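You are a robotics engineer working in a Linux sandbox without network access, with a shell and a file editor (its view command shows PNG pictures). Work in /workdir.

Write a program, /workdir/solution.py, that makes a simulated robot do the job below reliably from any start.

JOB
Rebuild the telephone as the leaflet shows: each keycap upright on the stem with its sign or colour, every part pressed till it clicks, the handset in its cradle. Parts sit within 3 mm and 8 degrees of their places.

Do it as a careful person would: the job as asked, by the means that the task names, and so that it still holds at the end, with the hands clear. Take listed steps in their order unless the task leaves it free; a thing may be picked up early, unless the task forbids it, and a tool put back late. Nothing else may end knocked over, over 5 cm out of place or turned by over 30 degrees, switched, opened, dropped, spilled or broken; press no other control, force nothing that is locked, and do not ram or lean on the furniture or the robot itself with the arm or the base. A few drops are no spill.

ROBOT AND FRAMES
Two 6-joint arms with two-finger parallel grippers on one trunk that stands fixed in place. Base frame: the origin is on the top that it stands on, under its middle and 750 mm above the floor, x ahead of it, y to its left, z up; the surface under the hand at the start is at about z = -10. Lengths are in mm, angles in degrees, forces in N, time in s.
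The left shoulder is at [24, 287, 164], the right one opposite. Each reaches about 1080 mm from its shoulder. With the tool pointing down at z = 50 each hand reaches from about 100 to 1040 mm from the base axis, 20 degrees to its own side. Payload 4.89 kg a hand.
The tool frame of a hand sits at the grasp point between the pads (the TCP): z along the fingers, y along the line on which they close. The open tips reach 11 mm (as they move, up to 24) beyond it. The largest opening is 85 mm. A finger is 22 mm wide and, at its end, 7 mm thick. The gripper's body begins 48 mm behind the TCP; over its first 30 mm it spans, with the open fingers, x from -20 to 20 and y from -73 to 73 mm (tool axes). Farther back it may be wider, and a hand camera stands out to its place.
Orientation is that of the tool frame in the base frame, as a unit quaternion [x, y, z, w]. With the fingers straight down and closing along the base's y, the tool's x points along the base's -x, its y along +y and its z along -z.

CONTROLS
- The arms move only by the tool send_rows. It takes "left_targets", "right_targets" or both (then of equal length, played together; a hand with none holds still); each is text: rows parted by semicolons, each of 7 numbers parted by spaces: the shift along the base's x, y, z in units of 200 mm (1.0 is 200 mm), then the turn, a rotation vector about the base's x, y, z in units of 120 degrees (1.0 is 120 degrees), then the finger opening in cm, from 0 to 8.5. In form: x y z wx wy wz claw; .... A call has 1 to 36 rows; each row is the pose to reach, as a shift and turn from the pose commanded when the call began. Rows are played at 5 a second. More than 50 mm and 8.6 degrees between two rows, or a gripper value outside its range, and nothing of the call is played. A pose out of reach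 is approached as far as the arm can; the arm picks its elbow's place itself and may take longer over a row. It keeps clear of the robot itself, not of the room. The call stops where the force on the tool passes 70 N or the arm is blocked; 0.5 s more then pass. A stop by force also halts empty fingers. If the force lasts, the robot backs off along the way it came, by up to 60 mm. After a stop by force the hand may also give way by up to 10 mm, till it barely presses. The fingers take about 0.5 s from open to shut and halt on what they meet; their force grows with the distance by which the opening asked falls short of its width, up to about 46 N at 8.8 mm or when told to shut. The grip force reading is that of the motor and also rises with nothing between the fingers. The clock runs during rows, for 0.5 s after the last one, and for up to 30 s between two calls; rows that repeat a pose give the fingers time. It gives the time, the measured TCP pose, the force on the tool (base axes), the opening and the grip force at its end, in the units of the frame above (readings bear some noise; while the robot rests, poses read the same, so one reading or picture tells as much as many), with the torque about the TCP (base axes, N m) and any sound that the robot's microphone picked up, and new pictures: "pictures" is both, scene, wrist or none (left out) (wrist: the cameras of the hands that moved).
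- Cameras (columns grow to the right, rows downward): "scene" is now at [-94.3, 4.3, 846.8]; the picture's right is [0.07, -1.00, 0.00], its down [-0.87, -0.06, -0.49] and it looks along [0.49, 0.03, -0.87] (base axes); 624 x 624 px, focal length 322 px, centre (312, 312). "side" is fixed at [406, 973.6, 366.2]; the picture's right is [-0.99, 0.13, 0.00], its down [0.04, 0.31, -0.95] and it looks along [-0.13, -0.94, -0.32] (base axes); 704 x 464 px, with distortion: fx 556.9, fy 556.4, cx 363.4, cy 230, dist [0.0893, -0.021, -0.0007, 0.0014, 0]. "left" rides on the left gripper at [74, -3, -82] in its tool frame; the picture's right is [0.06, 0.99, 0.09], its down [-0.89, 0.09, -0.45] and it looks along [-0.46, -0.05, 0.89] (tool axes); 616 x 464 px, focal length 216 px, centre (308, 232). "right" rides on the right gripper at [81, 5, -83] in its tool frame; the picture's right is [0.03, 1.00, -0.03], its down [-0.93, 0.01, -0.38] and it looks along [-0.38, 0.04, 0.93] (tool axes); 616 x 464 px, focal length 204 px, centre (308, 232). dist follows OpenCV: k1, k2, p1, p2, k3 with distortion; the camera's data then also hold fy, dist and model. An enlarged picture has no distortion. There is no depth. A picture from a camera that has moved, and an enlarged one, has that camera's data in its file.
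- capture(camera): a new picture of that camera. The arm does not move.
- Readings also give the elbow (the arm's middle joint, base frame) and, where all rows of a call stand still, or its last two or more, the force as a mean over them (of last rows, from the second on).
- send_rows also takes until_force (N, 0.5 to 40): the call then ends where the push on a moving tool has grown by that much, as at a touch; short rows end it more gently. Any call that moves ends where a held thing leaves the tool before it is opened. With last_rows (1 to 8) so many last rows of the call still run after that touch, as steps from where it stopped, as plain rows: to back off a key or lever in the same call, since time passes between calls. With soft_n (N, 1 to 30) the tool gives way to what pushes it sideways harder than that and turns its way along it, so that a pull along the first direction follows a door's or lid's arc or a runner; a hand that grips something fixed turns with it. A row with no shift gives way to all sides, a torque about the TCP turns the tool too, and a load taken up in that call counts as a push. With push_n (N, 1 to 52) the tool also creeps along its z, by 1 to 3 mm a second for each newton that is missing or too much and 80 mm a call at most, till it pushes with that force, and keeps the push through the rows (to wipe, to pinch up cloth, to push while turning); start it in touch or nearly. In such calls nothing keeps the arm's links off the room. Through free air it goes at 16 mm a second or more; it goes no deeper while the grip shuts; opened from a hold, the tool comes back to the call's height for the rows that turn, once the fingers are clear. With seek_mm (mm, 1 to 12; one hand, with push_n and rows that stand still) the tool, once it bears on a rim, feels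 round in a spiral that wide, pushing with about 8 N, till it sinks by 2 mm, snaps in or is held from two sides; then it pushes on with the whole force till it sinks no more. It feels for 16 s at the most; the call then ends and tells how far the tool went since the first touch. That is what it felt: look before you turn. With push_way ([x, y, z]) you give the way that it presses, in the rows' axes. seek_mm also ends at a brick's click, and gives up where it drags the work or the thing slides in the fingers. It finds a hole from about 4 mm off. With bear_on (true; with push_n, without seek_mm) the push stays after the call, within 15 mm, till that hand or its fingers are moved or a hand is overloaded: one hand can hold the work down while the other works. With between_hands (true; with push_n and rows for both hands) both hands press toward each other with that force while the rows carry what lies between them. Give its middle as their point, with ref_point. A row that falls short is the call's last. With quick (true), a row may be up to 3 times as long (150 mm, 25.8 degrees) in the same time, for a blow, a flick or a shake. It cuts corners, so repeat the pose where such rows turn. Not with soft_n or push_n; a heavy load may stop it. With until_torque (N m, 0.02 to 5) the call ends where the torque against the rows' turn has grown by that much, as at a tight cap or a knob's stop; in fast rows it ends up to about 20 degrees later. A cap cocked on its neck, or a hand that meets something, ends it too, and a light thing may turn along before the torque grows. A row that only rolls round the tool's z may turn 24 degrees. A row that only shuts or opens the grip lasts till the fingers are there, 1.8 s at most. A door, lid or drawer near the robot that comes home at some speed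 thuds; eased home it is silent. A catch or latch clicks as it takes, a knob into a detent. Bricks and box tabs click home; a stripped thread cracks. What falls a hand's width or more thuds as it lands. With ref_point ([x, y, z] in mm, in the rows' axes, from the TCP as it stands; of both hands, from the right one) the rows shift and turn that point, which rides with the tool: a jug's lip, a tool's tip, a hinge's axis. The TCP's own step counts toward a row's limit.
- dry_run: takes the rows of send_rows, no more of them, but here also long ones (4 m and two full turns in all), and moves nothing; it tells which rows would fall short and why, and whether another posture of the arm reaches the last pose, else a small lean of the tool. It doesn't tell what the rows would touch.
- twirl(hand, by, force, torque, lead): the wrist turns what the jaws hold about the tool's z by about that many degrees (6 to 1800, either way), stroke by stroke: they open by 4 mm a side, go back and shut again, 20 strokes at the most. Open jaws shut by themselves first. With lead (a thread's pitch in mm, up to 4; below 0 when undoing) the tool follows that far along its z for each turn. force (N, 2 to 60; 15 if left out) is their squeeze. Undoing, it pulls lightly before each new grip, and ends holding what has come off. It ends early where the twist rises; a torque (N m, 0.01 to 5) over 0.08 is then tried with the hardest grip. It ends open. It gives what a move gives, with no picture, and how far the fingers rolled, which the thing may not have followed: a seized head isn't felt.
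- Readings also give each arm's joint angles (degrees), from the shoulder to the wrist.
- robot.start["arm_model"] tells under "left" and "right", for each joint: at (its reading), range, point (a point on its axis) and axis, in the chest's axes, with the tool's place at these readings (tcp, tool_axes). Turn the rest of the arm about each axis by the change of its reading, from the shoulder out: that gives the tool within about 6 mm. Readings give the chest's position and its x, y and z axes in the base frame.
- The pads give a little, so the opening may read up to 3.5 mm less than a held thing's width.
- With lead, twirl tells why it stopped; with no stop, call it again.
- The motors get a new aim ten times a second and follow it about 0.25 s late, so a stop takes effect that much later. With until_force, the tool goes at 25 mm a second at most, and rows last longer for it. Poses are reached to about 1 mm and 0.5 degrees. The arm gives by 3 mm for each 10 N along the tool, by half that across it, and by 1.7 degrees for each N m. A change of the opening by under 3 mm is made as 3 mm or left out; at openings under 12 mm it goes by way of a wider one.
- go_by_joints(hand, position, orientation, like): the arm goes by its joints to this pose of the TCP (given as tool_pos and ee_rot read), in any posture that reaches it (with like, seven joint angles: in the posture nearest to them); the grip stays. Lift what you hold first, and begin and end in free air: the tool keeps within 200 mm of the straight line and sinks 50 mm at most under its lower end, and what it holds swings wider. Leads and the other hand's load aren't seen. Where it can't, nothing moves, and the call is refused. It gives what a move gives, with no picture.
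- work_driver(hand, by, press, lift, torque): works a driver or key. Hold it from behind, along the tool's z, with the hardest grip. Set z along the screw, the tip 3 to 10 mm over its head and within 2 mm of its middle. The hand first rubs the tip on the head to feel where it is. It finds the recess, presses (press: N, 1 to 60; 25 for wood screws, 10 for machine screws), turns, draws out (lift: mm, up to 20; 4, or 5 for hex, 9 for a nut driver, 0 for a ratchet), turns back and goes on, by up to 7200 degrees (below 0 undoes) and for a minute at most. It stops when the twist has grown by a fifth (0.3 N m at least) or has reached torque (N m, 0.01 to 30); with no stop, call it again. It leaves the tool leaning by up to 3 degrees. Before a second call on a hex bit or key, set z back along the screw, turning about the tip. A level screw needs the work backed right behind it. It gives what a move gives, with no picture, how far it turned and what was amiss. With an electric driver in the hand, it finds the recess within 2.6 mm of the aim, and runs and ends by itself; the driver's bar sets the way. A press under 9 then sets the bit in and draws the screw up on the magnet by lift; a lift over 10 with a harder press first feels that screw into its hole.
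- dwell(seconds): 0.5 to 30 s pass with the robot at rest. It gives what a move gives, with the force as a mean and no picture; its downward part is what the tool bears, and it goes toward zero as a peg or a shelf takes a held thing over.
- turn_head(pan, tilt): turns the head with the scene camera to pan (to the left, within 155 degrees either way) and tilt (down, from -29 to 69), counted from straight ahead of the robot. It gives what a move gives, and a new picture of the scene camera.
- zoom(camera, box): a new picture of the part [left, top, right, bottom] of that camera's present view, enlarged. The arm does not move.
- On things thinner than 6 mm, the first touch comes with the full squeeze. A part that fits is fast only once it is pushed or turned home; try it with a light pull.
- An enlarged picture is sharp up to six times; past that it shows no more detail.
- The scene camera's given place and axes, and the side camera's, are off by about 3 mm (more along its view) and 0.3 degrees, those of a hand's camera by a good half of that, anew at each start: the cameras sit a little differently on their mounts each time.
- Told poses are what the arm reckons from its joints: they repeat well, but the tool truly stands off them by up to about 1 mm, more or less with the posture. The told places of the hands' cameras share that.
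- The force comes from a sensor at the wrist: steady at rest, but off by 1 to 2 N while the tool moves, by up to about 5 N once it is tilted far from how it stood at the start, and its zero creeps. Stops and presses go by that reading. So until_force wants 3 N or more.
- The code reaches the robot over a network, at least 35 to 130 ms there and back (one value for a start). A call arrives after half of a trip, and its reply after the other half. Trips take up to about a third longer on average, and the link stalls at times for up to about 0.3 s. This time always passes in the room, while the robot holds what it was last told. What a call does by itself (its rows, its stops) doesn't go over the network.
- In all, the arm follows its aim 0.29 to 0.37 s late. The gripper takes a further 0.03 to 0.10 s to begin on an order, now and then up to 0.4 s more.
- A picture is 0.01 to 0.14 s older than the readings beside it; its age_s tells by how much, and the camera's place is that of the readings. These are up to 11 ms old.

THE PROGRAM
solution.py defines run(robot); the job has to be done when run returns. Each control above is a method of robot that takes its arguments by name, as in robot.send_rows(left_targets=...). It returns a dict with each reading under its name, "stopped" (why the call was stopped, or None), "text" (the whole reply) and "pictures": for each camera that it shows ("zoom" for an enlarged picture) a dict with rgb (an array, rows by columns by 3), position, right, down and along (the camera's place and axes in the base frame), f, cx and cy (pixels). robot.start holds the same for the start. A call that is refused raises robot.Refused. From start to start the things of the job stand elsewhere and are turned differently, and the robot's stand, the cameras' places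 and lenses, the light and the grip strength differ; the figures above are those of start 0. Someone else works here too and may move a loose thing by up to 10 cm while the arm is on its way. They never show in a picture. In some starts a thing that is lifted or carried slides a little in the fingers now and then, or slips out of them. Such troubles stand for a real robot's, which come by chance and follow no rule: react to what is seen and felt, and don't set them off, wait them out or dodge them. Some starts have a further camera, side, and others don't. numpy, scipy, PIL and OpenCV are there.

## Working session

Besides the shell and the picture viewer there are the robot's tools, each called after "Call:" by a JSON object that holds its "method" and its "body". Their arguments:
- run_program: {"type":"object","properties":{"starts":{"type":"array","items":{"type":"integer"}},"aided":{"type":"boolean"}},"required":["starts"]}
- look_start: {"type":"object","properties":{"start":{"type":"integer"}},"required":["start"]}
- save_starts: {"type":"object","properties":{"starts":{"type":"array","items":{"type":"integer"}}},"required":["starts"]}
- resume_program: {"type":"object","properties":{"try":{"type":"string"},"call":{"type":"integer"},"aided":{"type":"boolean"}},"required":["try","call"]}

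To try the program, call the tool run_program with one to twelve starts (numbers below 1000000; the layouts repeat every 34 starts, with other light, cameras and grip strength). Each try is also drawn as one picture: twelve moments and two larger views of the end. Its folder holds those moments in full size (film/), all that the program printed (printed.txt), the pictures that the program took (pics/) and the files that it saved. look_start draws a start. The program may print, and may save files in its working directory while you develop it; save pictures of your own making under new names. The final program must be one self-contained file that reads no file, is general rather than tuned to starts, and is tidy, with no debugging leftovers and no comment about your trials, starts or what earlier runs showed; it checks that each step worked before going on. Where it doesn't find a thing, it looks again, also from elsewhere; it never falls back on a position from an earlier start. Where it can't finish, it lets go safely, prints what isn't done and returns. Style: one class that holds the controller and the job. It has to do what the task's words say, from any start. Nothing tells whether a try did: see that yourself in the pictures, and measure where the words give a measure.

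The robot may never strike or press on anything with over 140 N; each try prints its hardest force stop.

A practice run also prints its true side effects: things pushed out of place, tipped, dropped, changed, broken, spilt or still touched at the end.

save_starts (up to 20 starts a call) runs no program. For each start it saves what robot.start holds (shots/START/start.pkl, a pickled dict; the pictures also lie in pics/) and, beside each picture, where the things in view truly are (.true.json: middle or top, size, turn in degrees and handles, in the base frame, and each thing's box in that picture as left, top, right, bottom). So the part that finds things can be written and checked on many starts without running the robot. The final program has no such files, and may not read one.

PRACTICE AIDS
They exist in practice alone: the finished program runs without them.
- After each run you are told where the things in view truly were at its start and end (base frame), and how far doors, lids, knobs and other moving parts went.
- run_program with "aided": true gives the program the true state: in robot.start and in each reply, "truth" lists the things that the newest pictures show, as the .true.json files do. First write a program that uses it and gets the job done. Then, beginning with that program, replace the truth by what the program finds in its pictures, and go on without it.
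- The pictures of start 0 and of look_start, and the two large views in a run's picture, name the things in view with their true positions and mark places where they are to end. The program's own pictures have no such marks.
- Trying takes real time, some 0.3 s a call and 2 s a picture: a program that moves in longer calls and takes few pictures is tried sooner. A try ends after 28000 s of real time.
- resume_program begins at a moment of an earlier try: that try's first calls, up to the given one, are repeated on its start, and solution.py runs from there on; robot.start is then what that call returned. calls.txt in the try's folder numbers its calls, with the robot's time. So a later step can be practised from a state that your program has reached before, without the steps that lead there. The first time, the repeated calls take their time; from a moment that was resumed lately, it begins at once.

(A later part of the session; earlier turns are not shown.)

Call:
{"method": "run_program", "body": {"starts": [9,10,11,12,13,14,15,16], "aided": true}}

```text
start 9: the program ran to its end; ended at 514 s after 341 calls; force stops 0; side effects: none; picture: runs/021_start9/film.png
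truly, at the start (base frame, mm): telephone base middle [306.0, -36.0, 18.0], turned -88.0 degrees; washed handset middle [319.0, 394.0, 15.0], turned -80.0 degrees; one keycap middle [282.0, -208.0, 4.0], turned -108.0 degrees; two keycap middle [190.0, -305.0, 4.0], turned 112.0 degrees; three keycap middle [440.0, 18.0, 4.0], turned -29.0 degrees; four keycap middle [318.0, 168.0, 4.0], turned -87.0 degrees; five keycap middle [259.0, 170.0, 4.0], turned -154.0 degrees; six keycap middle [288.0, -173.0, 4.0], turned 36.0 degrees; seven keycap middle [358.0, 233.0, 4.0], turned 25.0 degrees; eight keycap middle [138.0, 169.0, 4.0], turned -73.0 degrees; nine keycap middle [437.0, -215.0, 4.0], turned 119.0 degrees; star keycap middle [267.0, -291.0, 4.0], turned -170.0 degrees; zero keycap middle [72.0, 222.0, 4.0], turned 39.0 degrees; hash keycap middle [79.0, -64.0, 4.0], turned 174.0 degrees; help keycap middle [123.0, -52.0, 4.0], turned -56.0 degrees; reception keycap middle [196.0, 146.0, 4.0], turned 180.0 degrees
truly, at the end (base frame, mm): telephone base middle [305.0, -36.0, 18.0], turned -89.0 degrees; washed handset middle [303.0, 37.0, 47.0], turned -88.0 degrees; one keycap middle [303.0, -41.0, 36.0], turned -88.0 degrees; two keycap middle [304.0, -73.0, 36.0], turned -88.0 degrees; three keycap middle [304.0, -105.0, 36.0], turned -89.0 degrees; four keycap middle [277.0, -41.0, 36.0], turned -88.0 degrees; five keycap middle [278.0, -73.0, 36.0], turned -89.0 degrees; six keycap middle [279.0, -105.0, 36.0], turned -88.0 degrees; seven keycap middle [252.0, -42.0, 36.0], turned -89.0 degrees; eight keycap middle [253.0, -74.0, 36.0], turned -88.0 degrees; nine keycap middle [254.0, -106.0, 36.0], turned -89.0 degrees; star keycap middle [226.0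, -43.0, 36.0], turned -89.0 degrees; zero keycap middle [227.0, -75.0, 36.0], turned -89.0 degrees; hash keycap middle [228.0, -107.0, 36.0], turned 91.0 degrees; help keycap middle [363.0, -29.0, 36.0], turned -89.0 degrees; reception keycap middle [363.0, -57.0, 36.0], turned -88.0 degrees
seated 20 t=514 real=451 cpu=22

start 10: the program ran to its end; ended at 572 s after 383 calls; force stops 0; side effects: none; picture: runs/021_start10/film.png
truly, at the start (base frame, mm): telephone base middle [313.0, -114.0, 17.0], turned -88.0 degrees; washed handset middle [200.0, 304.0, 14.0], turned 119.0 degrees; one keycap middle [363.0, -337.0, 3.0], turned -98.0 degrees; two keycap middle [358.0, 74.0, 3.0], turned -1.0 degrees; three keycap middle [279.0, -342.0, 3.0], turned -98.0 degrees; four keycap middle [341.0, 291.0, 3.0], turned -107.0 degrees; five keycap middle [165.0, -332.0, 3.0], turned 108.0 degrees; six keycap middle [321.0, -251.0, 3.0], turned 136.0 degrees; seven keycap middle [85.0, -250.0, 3.0], turned 123.0 degrees; eight keycap middle [205.0, -365.0, 3.0], turned -157.0 degrees; nine keycap middle [85.0, 30.0, 3.0], turned 44.0 degrees; star keycap middle [304.0, -310.0, 3.0], turned -10.0 degrees; zero keycap middle [272.0, 109.0, 3.0], turned 152.0 degrees; hash keycap middle [267.0, 63.0, 3.0], turned -115.0 degrees; help keycap middle [168.0, -584.0, 3.0], turned 142.0 degrees; reception keycap middle [129.0, 196.0, 3.0], turned 105.0 degrees
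truly, at the end (base frame, mm): telephone base middle [312.0, -114.0, 17.0], turned -88.0 degrees; washed handset middle [310.0, -40.0, 47.0], turned 92.0 degrees; one keycap middle [310.0, -119.0, 36.0], turned -88.0 degrees; two keycap middle [311.0, -152.0, 36.0], turned -88.0 degrees; three keycap middle [313.0, -185.0, 36.0], turned -88.0 degrees; four keycap middle [284.0, -120.0, 36.0], turned -88.0 degrees; five keycap middle [285.0, -153.0, 36.0], turned -89.0 degrees; six keycap middle [286.0, -186.0, 36.0], turned -87.0 degrees; seven keycap middle [258.0, -121.0, 36.0], turned -87.0 degrees; eight keycap middle [259.0, -154.0, 36.0], turned -88.0 degrees; nine keycap middle [260.0, -187.0, 36.0], turned -88.0 degrees; star keycap middle [232.0, -122.0, 36.0], turned -89.0 degrees; zero keycap middle [233.0, -155.0, 36.0], turned -89.0 degrees; hash keycap middle [234.0, -187.0, 36.0], turned -88.0 degrees; help keycap middle [372.0, -107.0, 36.0], turned -88.0 degrees; reception keycap middle [373.0, -136.0, 36.0], turned -88.0 degrees
#229 *: it has slid in the fingers
seated 20 t=572 real=521 cpu=29

start 11: the program ran to its end; ended at 772 s after 741 calls; force stops 0; side effects: none; picture: runs/021_start11/film.png
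truly, at the start (base frame, mm): telephone base middle [358.0, -83.0, 12.0], turned -81.0 degrees; washed handset middle [467.0, 244.0, 9.0], turned 52.0 degrees; one keycap middle [491.0, -398.0, -1.0], turned -180.0 degrees; two keycap middle [204.0, -327.0, -1.0], turned 74.0 degrees; three keycap middle [330.0, 397.0, -1.0], turned 119.0 degrees; four keycap middle [106.0, -3.0, -1.0], turned -143.0 degrees; five keycap middle [290.0, 280.0, -1.0], turned -82.0 degrees; six keycap middle [154.0, -118.0, -1.0], turned 25.0 degrees; seven keycap middle [102.0, -108.0, -1.0], turned 133.0 degrees; eight keycap middle [271.0, 111.0, -1.0], turned -133.0 degrees; star keycap middle [313.0, -599.0, -1.0], turned -34.0 degrees; zero keycap middle [197.0, -261.0, -1.0], turned -34.0 degrees; hash keycap middle [119.0, 165.0, -1.0], turned -173.0 degrees; help keycap middle [121.0, -310.0, -1.0], turned -52.0 degrees; reception keycap middle [204.0, -120.0, -1.0], turned -144.0 degrees; housekeeping keycap middle [183.0, 71.0, -1.0], turned 106.0 degrees
truly, at the end (base frame, mm): telephone base middle [356.0, -84.0, 12.0], turned -81.0 degrees; washed handset middle [467.0, 244.0, 9.0], turned 52.0 degrees; one keycap middle [355.0, -89.0, 30.0], turned -80.0 degrees; two keycap middle [360.0, -120.0, 30.0], turned -80.0 degrees; three keycap middle [365.0, -151.0, 30.0], turned -82.0 degrees; four keycap middle [330.0, -93.0, 30.0], turned -81.0 degrees; five keycap middle [335.0, -124.0, 30.0], turned -82.0 degrees; six keycap middle [340.0, -155.0, 30.0], turned -80.0 degrees; seven keycap middle [305.0, -97.0, 30.0], turned -80.0 degrees; eight keycap middle [310.0, -128.0, 30.0], turned -81.0 degrees; star keycap middle [281.0, -101.0, 30.0], turned -81.0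 degrees; zero keycap middle [286.0, -132.0, 30.0], turned -81.0 degrees; hash keycap middle [290.0, -163.0, 30.0], turned -81.0 degrees; help keycap middle [411.0, -70.0, 30.0], turned -82.0 degrees; reception keycap middle [416.0, -97.0, 30.0], turned -81.0 degrees; housekeeping keycap middle [420.0, -125.0, 30.0], turned -81.0 degrees
#147 2: it has slipped out of the fingers
#448 knob: it is nowhere to be seen
#573 knob: it is nowhere to be seen
#594 knob: it is not where it was
#615 knob: it is not where it was
#740 knob: it is nowhere to be seen
#741 Not mounted: knob, handset.
seated 18 t=772 real=747 cpu=79

start 12: the program ran to its end; ended at 596 s after 407 calls; force stops 0; side effects: none; picture: runs/021_start12/film.png
truly, at the start (base frame, mm): telephone base middle [312.0, -139.0, 20.0], turned -89.0 degrees; washed handset middle [299.0, 207.0, 17.0], turned 90.0 degrees; one keycap middle [430.0, -573.0, 6.0], turned 87.0 degrees; two keycap middle [463.0, -12.0, 6.0], turned 166.0 degrees; three keycap middle [385.0, -273.0, 6.0], turned 55.0 degrees; four keycap middle [212.0, 4.0, 6.0], turned 19.0 degrees; five keycap middle [283.0, 61.0, 6.0], turned 131.0 degrees; six keycap middle [203.0, -402.0, 6.0], turned 174.0 degrees; seven keycap middle [132.0, -174.0, 6.0], turned -57.0 degrees; eight keycap middle [154.0, -264.0, 6.0], turned 110.0 degrees; nine keycap middle [414.0, -452.0, 6.0], turned 121.0 degrees; star keycap middle [432.0, 118.0, 6.0], turned -170.0 degrees; zero keycap middle [466.0, -330.0, 6.0], turned -70.0 degrees; hash keycap middle [55.0, -284.0, 6.0], turned 138.0 degrees; help keycap middle [121.0, -7.0, 6.0], turned -144.0 degrees; reception keycap middle [92.0, -140.0, 6.0], turned 110.0 degrees
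truly, at the end (base frame, mm): telephone base middle [261.0, -126.0, 20.0], turned -90.0 degrees; washed handset middle [261.0, -53.0, 49.0], turned 90.0 degrees; one keycap middle [259.0, -131.0, 39.0], turned -89.0 degrees; two keycap middle [259.0, -164.0, 39.0], turned -90.0 degrees; three keycap middle [259.0, -196.0, 39.0], turned -90.0 degrees; four keycap middle [233.0, -131.0, 39.0], turned -90.0 degrees; five keycap middle [233.0, -164.0, 39.0], turned -90.0 degrees; six keycap middle [233.0, -196.0, 39.0], turned -87.0 degrees; seven keycap middle [207.0, -131.0, 39.0], turned -90.0 degrees; eight keycap middle [207.0, -164.0, 39.0], turned -89.0 degrees; nine keycap middle [207.0, -196.0, 39.0], turned -90.0 degrees; star keycap middle [181.0, -131.0, 39.0], turned -90.0 degrees; zero keycap middle [181.0, -164.0, 39.0], turned -90.0 degrees; hash keycap middle [181.0, -196.0, 39.0], turned -90.0 degrees; help keycap middle [320.0, -121.0, 39.0], turned -90.0 degrees; reception keycap middle [320.0, -150.0, 39.0], turned -90.0 degrees
#51 FOOD: the telephone is not where it was
#129 HELP: it does not slip onto its seat
#370 hook cap: it does not slip onto its seat
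seated 20 t=596 real=567 cpu=37

start 13: the program ran to its end; ended at 585 s after 500 calls; force stops 0; side effects: none; picture: runs/021_start13/film.png
truly, at the start (base frame, mm): telephone base middle [313.0, -24.0, 13.0], turned -94.0 degrees; washed handset middle [318.0, 361.0, 9.0], turned -56.0 degrees; one keycap middle [434.0, 206.0, -2.0], turned -156.0 degrees; two keycap middle [436.0, 130.0, -2.0], turned 70.0 degrees; three keycap middle [266.0, -232.0, -2.0], turned 140.0 degrees; four keycap middle [185.0, 370.0, -2.0], turned 174.0 degrees; five keycap middle [255.0, 195.0, -2.0], turned 137.0 degrees; six keycap middle [329.0, 146.0, -2.0], turned -19.0 degrees; seven keycap middle [52.0, 110.0, -2.0], turned 6.0 degrees; eight keycap middle [207.0, -415.0, -2.0], turned 127.0 degrees; nine keycap middle [107.0, -107.0, -2.0], turned 174.0 degrees; star keycap middle [77.0, 43.0, -2.0], turned -80.0 degrees; zero keycap middle [397.0, -207.0, -2.0], turned 79.0 degrees; hash keycap middle [451.0, -196.0, -2.0], turned -98.0 degrees; help keycap middle [26.0, -121.0, -2.0], turned -109.0 degrees; reception keycap middle [218.0, -206.0, -2.0], turned 98.0 degrees
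truly, at the end (base frame, mm): telephone base middle [314.0, -24.0, 13.0], turned -94.0 degrees; washed handset middle [318.0, 361.0, 9.0], turned -56.0 degrees; one keycap middle [311.0, -29.0, 32.0], turned -93.0 degrees; two keycap middle [309.0, -63.0, 32.0], turned -93.0 degrees; three keycap middle [307.0, -97.0, 32.0], turned -94.0 degrees; four keycap middle [284.0, -28.0, 32.0], turned -94.0 degrees; five keycap middle [282.0, -62.0, 32.0], turned -94.0 degrees; six keycap middle [280.0, -96.0, 32.0], turned -92.0 degrees; seven keycap middle [257.0, -26.0, 32.0], turned -93.0 degrees; eight keycap middle [255.0, -60.0, 32.0], turned -94.0 degrees; nine keycap middle [253.0, -94.0, 32.0], turned -94.0 degrees; star keycap middle [230.0, -24.0, 32.0], turned -95.0 degrees; zero keycap middle [228.0, -58.0, 32.0], turned -94.0 degrees; hash keycap middle [226.0, -92.0, 32.0], turned -94.0 degrees; help keycap middle [375.0, -23.0, 32.0], turned -93.0 degrees; reception keycap middle [374.0, -52.0, 32.0], turned -93.0 degrees
#427 knob: it is nowhere to be seen
#446 knob: the telephone is not in sight
#464 knob: the telephone is not in sight
#482 knob: the telephone is not in sight
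#500 knob: the telephone is not in sight
#500 Not mounted: knob, handset.
seated 18 t=577 real=613 cpu=44

start 14: the program ran to its end; ended at 500 s after 360 calls; force stops 0; side effects: none; picture: runs/021_start14/film.png
truly, at the start (base frame, mm): telephone base middle [371.0, -17.0, 15.0], turned -3.0 degrees; washed handset middle [179.0, 299.0, 12.0], turned -84.0 degrees; one keycap middle [100.0, -61.0, 1.0], turned -92.0 degrees; two keycap middle [204.0, -199.0, 1.0], turned 175.0 degrees; three keycap middle [453.0, 325.0, 1.0], turned 178.0 degrees; four keycap middle [310.0, -204.0, 1.0], turned -140.0 degrees; five keycap middle [166.0, 141.0, 1.0], turned 20.0 degrees; six keycap middle [253.0, -162.0, 1.0], turned 49.0 degrees; seven keycap middle [203.0, -248.0, 1.0], turned -165.0 degrees; eight keycap middle [122.0, 71.0, 1.0], turned -179.0 degrees; nine keycap middle [457.0, 169.0, 1.0], turned 97.0 degrees; star keycap middle [185.0, 35.0, 1.0], turned 42.0 degrees; zero keycap middle [345.0, 220.0, 1.0], turned 180.0 degrees; hash keycap middle [362.0, 283.0, 1.0], turned 53.0 degrees; help keycap middle [225.0, -20.0, 1.0], turned 79.0 degrees; reception keycap middle [404.0, 169.0, 1.0], turned -172.0 degrees
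truly, at the end (base frame, mm): telephone base middle [372.0, -18.0, 15.0], turned -3.0 degrees; washed handset middle [299.0, -14.0, 44.0], turned 177.0 degrees; one keycap middle [377.0, -20.0, 34.0], turned -2.0 degrees; two keycap middle [410.0, -22.0, 34.0], turned -3.0 degrees; three keycap middle [442.0, -23.0, 34.0], turned -4.0 degrees; four keycap middle [376.0, -46.0, 34.0], turned -3.0 degrees; five keycap middle [408.0, -48.0, 34.0], turned -3.0 degrees; six keycap middle [441.0, -49.0, 34.0], turned -2.0 degrees; seven keycap middle [374.0, -72.0, 34.0], turned -3.0 degrees; eight keycap middle [407.0, -73.0, 34.0], turned -3.0 degrees; nine keycap middle [439.0, -75.0, 34.0], turned -4.0 degrees; star keycap middle [373.0, -98.0, 34.0], turned -4.0 degrees; zero keycap middle [405.0, -99.0, 34.0], turned -3.0 degrees; hash keycap middle [438.0, -101.0, 34.0], turned -3.0 degrees; help keycap middle [370.0, 42.0, 34.0], turned -3.0 degrees; reception keycap middle [398.0, 40.0, 34.0], turned -3.0 degrees
#321 hook cap: it does not slip onto its seat
seated 20 t=500 real=460 cpu=25

start 15: the program ran to its end; ended at 537 s after 358 calls; force stops 0; side effects: none; picture: runs/021_start15/film.png
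truly, at the start (base frame, mm): telephone base middle [328.0, -23.0, 19.0], turned -87.0 degrees; washed handset middle [368.0, 342.0, 16.0], turned -115.0 degrees; one keycap middle [370.0, -162.0, 5.0], turned -82.0 degrees; two keycap middle [196.0, -159.0, 5.0], turned 11.0 degrees; three keycap middle [247.0, 259.0, 5.0], turned -86.0 degrees; four keycap middle [286.0, -195.0, 5.0], turned 4.0 degrees; five keycap middle [136.0, 15.0, 5.0], turned -93.0 degrees; six keycap middle [423.0, -262.0, 5.0], turned 153.0 degrees; seven keycap middle [174.0, 118.0, 5.0], turned -134.0 degrees; eight keycap middle [410.0, 224.0, 5.0], turned -20.0 degrees; nine keycap middle [254.0, 154.0, 5.0], turned -7.0 degrees; star keycap middle [343.0, 192.0, 5.0], turned -71.0 degrees; zero keycap middle [220.0, 223.0, 5.0], turned 119.0 degrees; hash keycap middle [249.0, -233.0, 5.0], turned 105.0 degrees; help keycap middle [418.0, 432.0, 5.0], turned -147.0 degrees; reception keycap middle [23.0, -71.0, 5.0], turned 13.0 degrees
truly, at the end (base frame, mm): telephone base middle [326.0, -25.0, 19.0], turned -87.0 degrees; washed handset middle [322.0, 46.0, 48.0], turned -87.0 degrees; one keycap middle [324.0, -30.0, 37.0], turned -86.0 degrees; two keycap middle [326.0, -62.0, 37.0], turned -87.0 degrees; three keycap middle [327.0, -94.0, 37.0], turned -87.0 degrees; four keycap middle [299.0, -32.0, 37.0], turned -88.0 degrees; five keycap middle [300.0, -64.0, 37.0], turned -87.0 degrees; six keycap middle [302.0, -95.0, 37.0], turned -86.0 degrees; seven keycap middle [273.0, -33.0, 37.0], turned -87.0 degrees; eight keycap middle [275.0, -65.0, 37.0], turned -88.0 degrees; nine keycap middle [277.0, -97.0, 37.0], turned -87.0 degrees; star keycap middle [248.0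, -34.0, 37.0], turned -88.0 degrees; zero keycap middle [249.0, -66.0, 37.0], turned -86.0 degrees; hash keycap middle [251.0, -98.0, 37.0], turned -87.0 degrees; help keycap middle [383.0, -17.0, 37.0], turned -87.0 degrees; reception keycap middle [385.0, -45.0, 37.0], turned -87.0 degrees
#134 3: it has slid in the fingers
seated 20 t=537 real=469 cpu=24

start 16: the program ran to its end; ended at 846 s after 827 calls; force stops 0; side effects: none; picture: runs/021_start16/film.png
truly, at the start (base frame, mm): telephone base middle [194.0, 90.0, 16.0], turned -179.0 degrees; washed handset middle [373.0, 443.0, 13.0], turned 85.0 degrees; one keycap middle [443.0, 20.0, 3.0], turned 162.0 degrees; two keycap middle [149.0, 277.0, 3.0], turned 113.0 degrees; three keycap middle [331.0, 88.0, 3.0], turned 79.0 degrees; four keycap middle [278.0, 564.0, 3.0], turned -127.0 degrees; five keycap middle [462.0, 518.0, 3.0], turned 77.0 degrees; six keycap middle [432.0, -66.0, 3.0], turned 142.0 degrees; seven keycap middle [356.0, 145.0, 3.0], turned -11.0 degrees; eight keycap middle [191.0, -67.0, 3.0], turned -76.0 degrees; nine keycap middle [228.0, -85.0, 3.0], turned 72.0 degrees; star keycap middle [391.0, 317.0, 3.0], turned 115.0 degrees; zero keycap middle [210.0, 360.0, 3.0], turned 136.0 degrees; hash keycap middle [336.0, 196.0, 3.0], turned 120.0 degrees; help keycap middle [22.0, -110.0, 3.0], turned 46.0 degrees; reception keycap middle [393.0, 162.0, 3.0], turned 16.0 degrees
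truly, at the end (base frame, mm): telephone base middle [194.0, 93.0, 16.0], turned -180.0 degrees; washed handset middle [373.0, 443.0, 13.0], turned 85.0 degrees; one keycap middle [189.0, 95.0, 34.0], turned -179.0 degrees; two keycap middle [158.0, 94.0, 34.0], turned -180.0 degrees; three keycap middle [127.0, 94.0, 34.0], turned -180.0 degrees; four keycap middle [189.0, 119.0, 34.0], turned -179.0 degrees; five keycap middle [158.0, 119.0, 34.0], turned -180.0 degrees; six keycap middle [127.0, 119.0, 34.0], turned -179.0 degrees; seven keycap middle [189.0, 144.0, 34.0], turned -179.0 degrees; eight keycap middle [158.0, 144.0, 34.0], turned -180.0 degrees; nine keycap middle [127.0, 143.0, 34.0], turned 179.0 degrees; star keycap middle [188.0, 168.0, 34.0], turned -180.0 degrees; zero keycap middle [157.0, 168.0, 34.0], turned -179.0 degrees; hash keycap middle [127.0, 168.0, 34.0], turned -180.0 degrees; help keycap middle [199.0, 37.0, 34.0], turned -180.0 degrees; reception keycap middle [172.0, 37.0, 34.0], turned -179.0 degrees
#326 knob: it is not where it was
#451 knob: it is nowhere to be seen
#576 knob: it is nowhere to be seen
#701 knob: it is nowhere to be seen
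#826 knob: it is nowhere to be seen
#827 Not mounted: knob, handset.
seated 18 t=846 real=848 cpu=97
```

```bash
cd /workdir && ls && ls src dev runs | head -100 && wc -l src/* && cat build.sh
```

```text
build.sh
dev
pics
runs
shots
solution.py
src
start0
tmp
dev:
chk.py
dims.py
e1.py
e2.py
e3.py
e4.py
e5.py
e6.py
errs.py
feas.py
geo.py
hs.py
last4.py
ld.py
lib0.py
mkpans.py
mksigns.py
probe.py
stress.py
sub.py
t_probe.py
t_probe2.py
t_seek.py
t_spots.py
trace.py
why.sh

runs:
002_start7
003_start0
004_start0
005_start0
006_start0
006_start10
007_start0
008_start1
008_start11
008_start12
008_start16
008_start18
008_start2
008_start3
008_start4
008_start6
008_start8
009_start12
010_start12
011_start0
011_start12
011_start5
012_start0
012_start12
012_start3
012_start5
013_start5
014_start2
015_start0
015_start2
015_start3
015_start5
016_start0
017_start0
017_start1
017_start12
017_start5
018_start1
018_start5
019_start0
020_start3
020_start4
020_start5
020_start6
020_start7
020_start8
021_start10
021_start11
021_start12
021_start13
021_start14
021_start15
021_start16
021_start9

src:
a_head.py
b_geometry.py
c_parts.py
cz_signs.py
d_vision.py
e_finding.py
f_arms.py
g_job.py
   23 src/a_head.py
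   87 src/b_geometry.py
   81 src/c_parts.py
   21 src/cz_signs.py
  112 src/d_vision.py
  258 src/e_finding.py
  194 src/f_arms.py
  570 src/g_job.py
 1346 total
#!/bin/bash
# build.sh [extra dev files]  -> solution.py
cd /workdir; cat src/*.py "$@" > solution.py; python -c "import ast;ast.parse(open('solution.py').read())"
```

```bash
cd /workdir && cat src/a_head.py src/b_geometry.py src/c_parts.py
```

```text
"""Rebuild the bedside telephone in the order of its leaflet.

The head camera maps the table.  One arm works at a time while the other stands upright out of
the way.  Each hand camera is calibrated on the telephone's circuit board, and then measures every
part before the grip, in the fingers and on its seat.  Lengths are in mm, angles in degrees, and a
pose is a 4 x 4 matrix in the base frame.
"""
import base64
import itertools
import zlib
from collections import Counter
from types import SimpleNamespace

import cv2
import numpy as np
from scipy import ndimage
from scipy.optimize import least_squares
from scipy.spatial.transform import Rotation

WARMER, GREENER, LIGHTER = np.eye(3)
BLACKER = WARMER - 0.75 * LIGHTER
SURE = 0.8


# ---------------------------------------------------------------------------------- poses

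def frame(position=(0, 0, 0), turn=(0, 0, 0)):
    """Pose from a position and a rotation vector."""
    pose = np.eye(4)
    pose[:3, :3] = cv2.Rodrigues(np.radians(np.array(turn, float)))[0]
    pose[:3, 3] = position
    return pose


def flat(x=0.0, y=0.0, z=0.0, yaw=0.0):
    """Pose of something that stands level."""
    return frame((x, y, z), (0, 0, yaw))


def raised(pose, height):
    return flat(z=height) @ pose


def backed(poses, height):
    """Tool poses drawn back along the fingers until they are this much higher."""
    poses = np.array(poses)
    poses[..., :3, 3] += poses[..., :3, 2] * height / poses[..., 2:3, 2]
    return poses


def inverse(pose):
    return np.linalg.inv(pose)


def apply(pose, points):
    return np.asarray(points, float) @ pose[:3, :3].T + pose[:3, 3]


def turn_of(pose):
    return Rotation.from_matrix(pose[..., :3, :3]).as_rotvec(degrees=True)


def yaw_of(pose):
    return np.degrees(np.arctan2(pose[1, 0], pose[0, 0]))


def wrap(angle):
    return (angle + 180) % 360 - 180


def norm(vectors):
    return np.linalg.norm(vectors, axis=-1)


def gap(first, second):
    """Distance and angle between two poses."""
    return norm(first[:3, 3] - second[:3, 3]), norm(turn_of(inverse(first) @ second))


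def nudge(pose, freedoms, amounts):
    """Move a pose along (0, 1, 2) and about (3, 4, 5) its own axes."""
    step = np.zeros(6)
    step[list(freedoms)] = amounts
    return pose @ frame(step[:3], step[3:])


def rectangle(width, depth, z, x=0.0, y=0.0):
    return np.array([(x + i * width / 2, y + j * depth / 2, z)
                     for i, j in ((-1, -1), (1, -1), (1, 1), (-1, 1))])


def circle(radius, z, count=24):
    angles = np.arange(count) * 2 * np.pi / count
    return np.column_stack([radius * np.cos(angles), radius * np.sin(angles), np.full(count, z)])


def cap(width, depth):
    """Corners of a keycap: a block with a bevelled top."""
    return np.vstack([rectangle(width, depth, 0), rectangle(width, depth, 9.5),
                      rectangle(width - 2.4, depth - 2.4, 13)])


def rounded(width, depth, bottom, top, radius, y=0.0):
    """Points on a block with rounded edges."""
    ball = np.vstack([circle(radius * np.cos(a), radius * np.sin(a), 12)
                      for a in np.radians(np.arange(-80, 81, 20))])
    core = np.vstack([rectangle(width - 2 * radius, depth - 2 * radius, z, 0, y)
                      for z in (bottom + radius, top - radius)])
    return (core[:, None] + ball).reshape(-1, 3)


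# ---------------------------------------------------------------------------------- the telephone
# Nominal shapes; the common scale is measured at the start.  The telephone's frame lies on its
# deck at the stem of key 2, with x along a row of keys and y toward the coloured row.  A part's
# frame lies under its middle and is turned like the telephone's when the part is seated.

DECK_HEIGHT = 32
BODY = np.vstack([rectangle(210, 215, z, -37, 2) for z in (-DECK_HEIGHT, 0)])
RIMS = [np.vstack([rectangle(56, 56, z, -109, y) for z in (0, 8)]) for y in (-70, 74)]
BOARD = rectangle(120.4, 171.9, 0, 0, -8.25)
LABEL = rectangle(66.3, 10.4, 17.1)
HOOK_STEM = np.vstack([rectangle(8, 5, 0), rectangle(8, 5, 4.8), rectangle(6, 3, 6)])
SHAFT = np.vstack([circle(4, 0), circle(4, 4.8), circle(3, 6)])
PADS = [(x, 60, 0) for x in (-42, -14, 14, 42)]
WORDS = {"red": "HELP", "blue": "DESK", "green": "MAID", "yellow": "FOOD"}
DIGITS = "123456789*0#"
STEPS = [list(WORDS.values()), list(DIGITS[:6]), list(DIGITS[6:]), ["face plate"],
         ["knob", "hook cap"], ["handset"]]

# Warmth and greenness of the pads, counted from the table's own.
HUES = {"red": (1.15, -0.4), "blue": (-0.75, 0), "green": (0.13, 0.5), "yellow": (1.55, 0.45),
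        "neutral": (0.3, 0)}
FAMILIES = {"red": "warm", "yellow": "warm", "orange": "warm", "blue": "blue", "green": "green",
            "neutral": "neutral"}

# Grips of this reluctance only serve to fetch a part out of a tight spot.
MAKESHIFT = 70
OFF_MIDDLE = {0: 0, -4: 30, 4: 30, -8: MAKESHIFT, 8: MAKESHIFT}


def catalogue(scale, pad_colours):
    """Every part by its name.

    grips: (reluctance, yaws of the hand on the part, width between the fingers, shift off the middle)
    hold: height of the fingertips on the part
    turns: yaws at which it fits its seat
    stem: what it is pushed onto, if its seat is to be measured by that
    aside: how far it has to be drawn back for the hand's camera to see its seat
    sag: how much lower it may hang if it turns in the fingers
    """
    parts = {}

    def add(name, colour, solids, seat, grips, hold=4.5, turns=(0,), stem=None, aside=0, sag=0):
        grips = [(reluctance + extra, [yaw + half for yaw in yaws for half in (0, 180)], scale * width, shift)
                 for reluctance, yaws, width in grips for shift, extra in OFF_MIDDLE.items()
                 if not (shift and reluctance == MAKESHIFT)]
        parts[name] = SimpleNamespace(
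            name=name, colour=colour, scale=scale, solids=[scale * solid for solid in solids],
            height=scale * np.vstack(solids)[:, 2].max(), hold=scale * hold, grips=sorted(grips),
            seats=[flat(scale * seat[0], scale * seat[1], 0, turn) for turn in turns],
            stem=stem, aside=aside, sag=sag)

    def add_cap(name, colour, width, depth, seat, reluctances, **traits):
        slant = np.degrees(np.arctan2(width, depth))
        grips = [(reluctances[0], [90], width), (reluctances[1], [0], depth),
                 (MAKESHIFT, [-slant, slant], np.hypot(width, depth))]
        add(name, colour, [cap(width, depth)], seat, grips, **traits)

    for colour, pad in zip(pad_colours, PADS):
        add_cap(WORDS[colour], colour, 18, 14, pad, (20, 0))
    for index, sign in enumerate(DIGITS):
        add_cap(sign, "neutral", 18, 14, (32 * (index % 3 - 1), -25.5 * (index // 3)), (0, 20))
    sheet = np.vstack([rectangle(120.4, 171.6, z, 0, -38.6) for z in (0, 3)])
    add("face plate", "dark", [sheet, rounded(80, 16, 0, 17, 2)], (0, 30), [(0, [0], 16)],
        hold=7, aside=80, sag=30)
    add("knob", "orange", [np.vstack([circle(9, 0), circle(9, 12), circle(5, 14)])], (0, 92),
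        [(0, range(0, 180, 30), 18)], turns=range(0, 360, 45), stem=SHAFT, aside=20)
    add_cap("hook cap", "neutral", 16, 26, (-109, 2), (0, 4), turns=(0, 180), stem=HOOK_STEM, aside=20)
    ends = [rounded(43, 43, 0, 30, 7, y) for y in (-72, 72)]
    add("handset", "dark", ends + [rounded(30.5, 154, 19, 34.3, 7)], (-109, 2), [(0, [90], 32)],
        hold=17, turns=(0, 180), aside=50, sag=40)
    return parts


def footprint(part):
    """Points all over the ground that a part covers."""
    corners = np.vstack(part.solids)
    xs, ys = (np.linspace(low, high, int((high - low) / 20) + 2)
              for low, high in zip(corners.min(axis=0)[:2], corners.max(axis=0)))
    return np.array([(x, y, 0) for x in xs for y in ys])
```

```bash
cd /workdir && cat src/d_vision.py
```

```text
# ---------------------------------------------------------------------------------- pictures

def view_of(picture):
    """A picture with its camera matrix and the camera's pose."""
    pose = frame(picture["position"])
    axes = np.column_stack([picture["right"], picture["down"], picture["along"]])
    pose[:3, :3] = Rotation.from_matrix(axes).as_matrix()
    lens = np.array([[picture["f"], 0, picture["cx"] - 0.5],
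                     [0, picture["f"], picture["cy"] - 0.5], [0, 0, 1]])
    return SimpleNamespace(rgb=np.asarray(picture["rgb"], np.uint8), lens=lens, pose=pose)


def project(view, points):
    rays = apply(inverse(view.pose), points) @ view.lens.T
    return rays[..., :2] / np.maximum(rays[..., 2:], 1.0)


def onto_level(view, pixels, z):
    """Where the rays through these pixels meet the level z."""
    pixels = np.atleast_2d(pixels)
    rays = np.column_stack([pixels, np.ones(len(pixels))]) @ (
        view.pose[:3, :3] @ inverse(view.lens)).T
    return view.pose[:3, 3] + rays * (z - view.pose[2, 3]) / np.minimum(rays[:, 2:], -1e-3)


def rectify(view, pose, size, density):
    """The x-y plane of a pose as seen from straight above, at so many pixels per mm."""
    width, height = (int(round(side * density)) for side in size)
    plane = np.array([[1, 0, -(width - 1) / 2], [0, -1, (height - 1) / 2], [0, 0, 0],
                      [0, 0, density]]) / density
    warp = view.lens @ (inverse(view.pose) @ pose)[:3] @ plane
    return np.float32(cv2.warpPerspective(view.rgb, warp, (width, height),
                                          flags=cv2.INTER_LINEAR | cv2.WARP_INVERSE_MAP))


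def density_at(view, point):
    """Pixels per mm at a point."""
    return view.lens[0, 0] / max(apply(inverse(view.pose), point)[2], 1.0)


def tones(rgb):
    """Warmth, greenness and lightness on a log scale; shade changes only the last."""
    logs = np.log(np.asarray(rgb, np.float32) + 4)
    return logs @ np.float32([[1, -0.5, 1 / 3], [0, 1, 1 / 3], [-1, -0.5, 1 / 3]])


def outline(view, solids, pose, spacing):
    """Points (in the solids' own frame) on their joint silhouette, and its outward normals."""
    flats = [project(view, apply(pose, solid)).astype(np.float32) for solid in solids]
    hulls = [cv2.convexHull(pixels, returnPoints=False)[:, 0] for pixels in flats]
    points, normals = [], []
    for own, (solid, pixels, hull) in enumerate(zip(solids, flats, hulls)):
        others = [flats[k][hulls[k]] for k in range(len(solids)) if k != own]
        for first, second in zip(hull, np.roll(hull, -1)):
            side = pixels[second] - pixels[first]
            count = min(int(round(norm(side) / spacing)), 80)
            for share in (np.arange(count) + 0.5) / max(count, 1):
                pixel = (pixels[first] + share * side).tolist()
                if all(cv2.pointPolygonTest(other, pixel, True) < -3 for other in others):
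                    points.append(solid[first] + share * (solid[second] - solid[first]))
                    normals.append(np.array([side[1], -side[0]]) / norm(side))
    return np.reshape(points, (-1, 3)), np.reshape(normals, (-1, 2))


def find_edges(view, solids, pose, contrast, reach):
    """Search across a silhouette for the steepest outward fall of the tone 'contrast'."""
    points, normals = outline(view, solids, pose, 6)
    pixels = project(view, apply(pose, points))
    inside = ((pixels > 6) & (pixels < np.array(view.rgb.shape[1::-1]) - 7)).all(axis=1)
    points, normals, pixels = points[inside], normals[inside], pixels[inside]
    if not len(points):
        return SimpleNamespace(points=points, normals=normals, pixels=pixels, sought=0)
    half = max(reach * density_at(view, pose[:3, 3]), 2.0) + 4
    steps = np.arange(-half, half + 0.1, 0.5)
    across = pixels[:, None] + normals[:, None] * steps[:, None]
    along = (normals[:, ::-1] * (1, -1))[:, None]
    strips = [cv2.remap(view.rgb, np.float32(across + along * k), None, cv2.INTER_LINEAR,
                        borderMode=cv2.BORDER_REPLICATE) for k in range(-2, 3)]
    profile = tones(np.mean(strips, axis=0)) @ contrast
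    fall = -ndimage.gaussian_filter1d(profile, 2.4, axis=1, order=1)[:, 8:-8]
    best = fall.argmax(axis=1)
    rows, peak = np.arange(len(best)), np.clip(best, 1, fall.shape[1] - 2)
    before, top, after = (fall[rows, peak + k] for k in (-1, 0, 1))
    offset = steps[peak + 8] + 0.25 * (before - after) / np.minimum(before - 2 * top + after, -1e-9)
    found = (best == peak) & (top > 0.008)
    return SimpleNamespace(points=points[found], normals=normals[found], sought=len(points),
                           pixels=(pixels + normals * offset[:, None])[found])


def edge_misses(view, edges, pose, scale=1.0):
    """How far, in pixels, the found edges lie from the model's."""
    return ((project(view, apply(pose, edges.points * scale)) - edges.pixels)
            * edges.normals).sum(axis=1)


def fit_outline(view, solids, pose, contrast, reaches, freedoms=(0, 1, 5)):
    """Move convex solids until their silhouette lies on the picture's edges.

    Returns the pose and the share of the silhouette that agrees with the picture.
    """
    for reach in reaches:
        edges = find_edges(view, solids, pose, contrast, reach)
        if len(edges.points) < 8:
            return pose, 0.0
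        slack = max(0.4, 0.2 * reach * density_at(view, pose[:3, 3]))
        amounts = least_squares(
            lambda x: np.append(edge_misses(view, edges, nudge(pose, freedoms, x)), 0.02 * x),
            np.zeros(len(freedoms)), loss="cauchy", f_scale=slack, max_nfev=15).x
        pose = nudge(pose, freedoms, amounts)
    return pose, (abs(edge_misses(view, edges, pose)) < max(1.0, 2 * slack)).sum() / edges.sought
```

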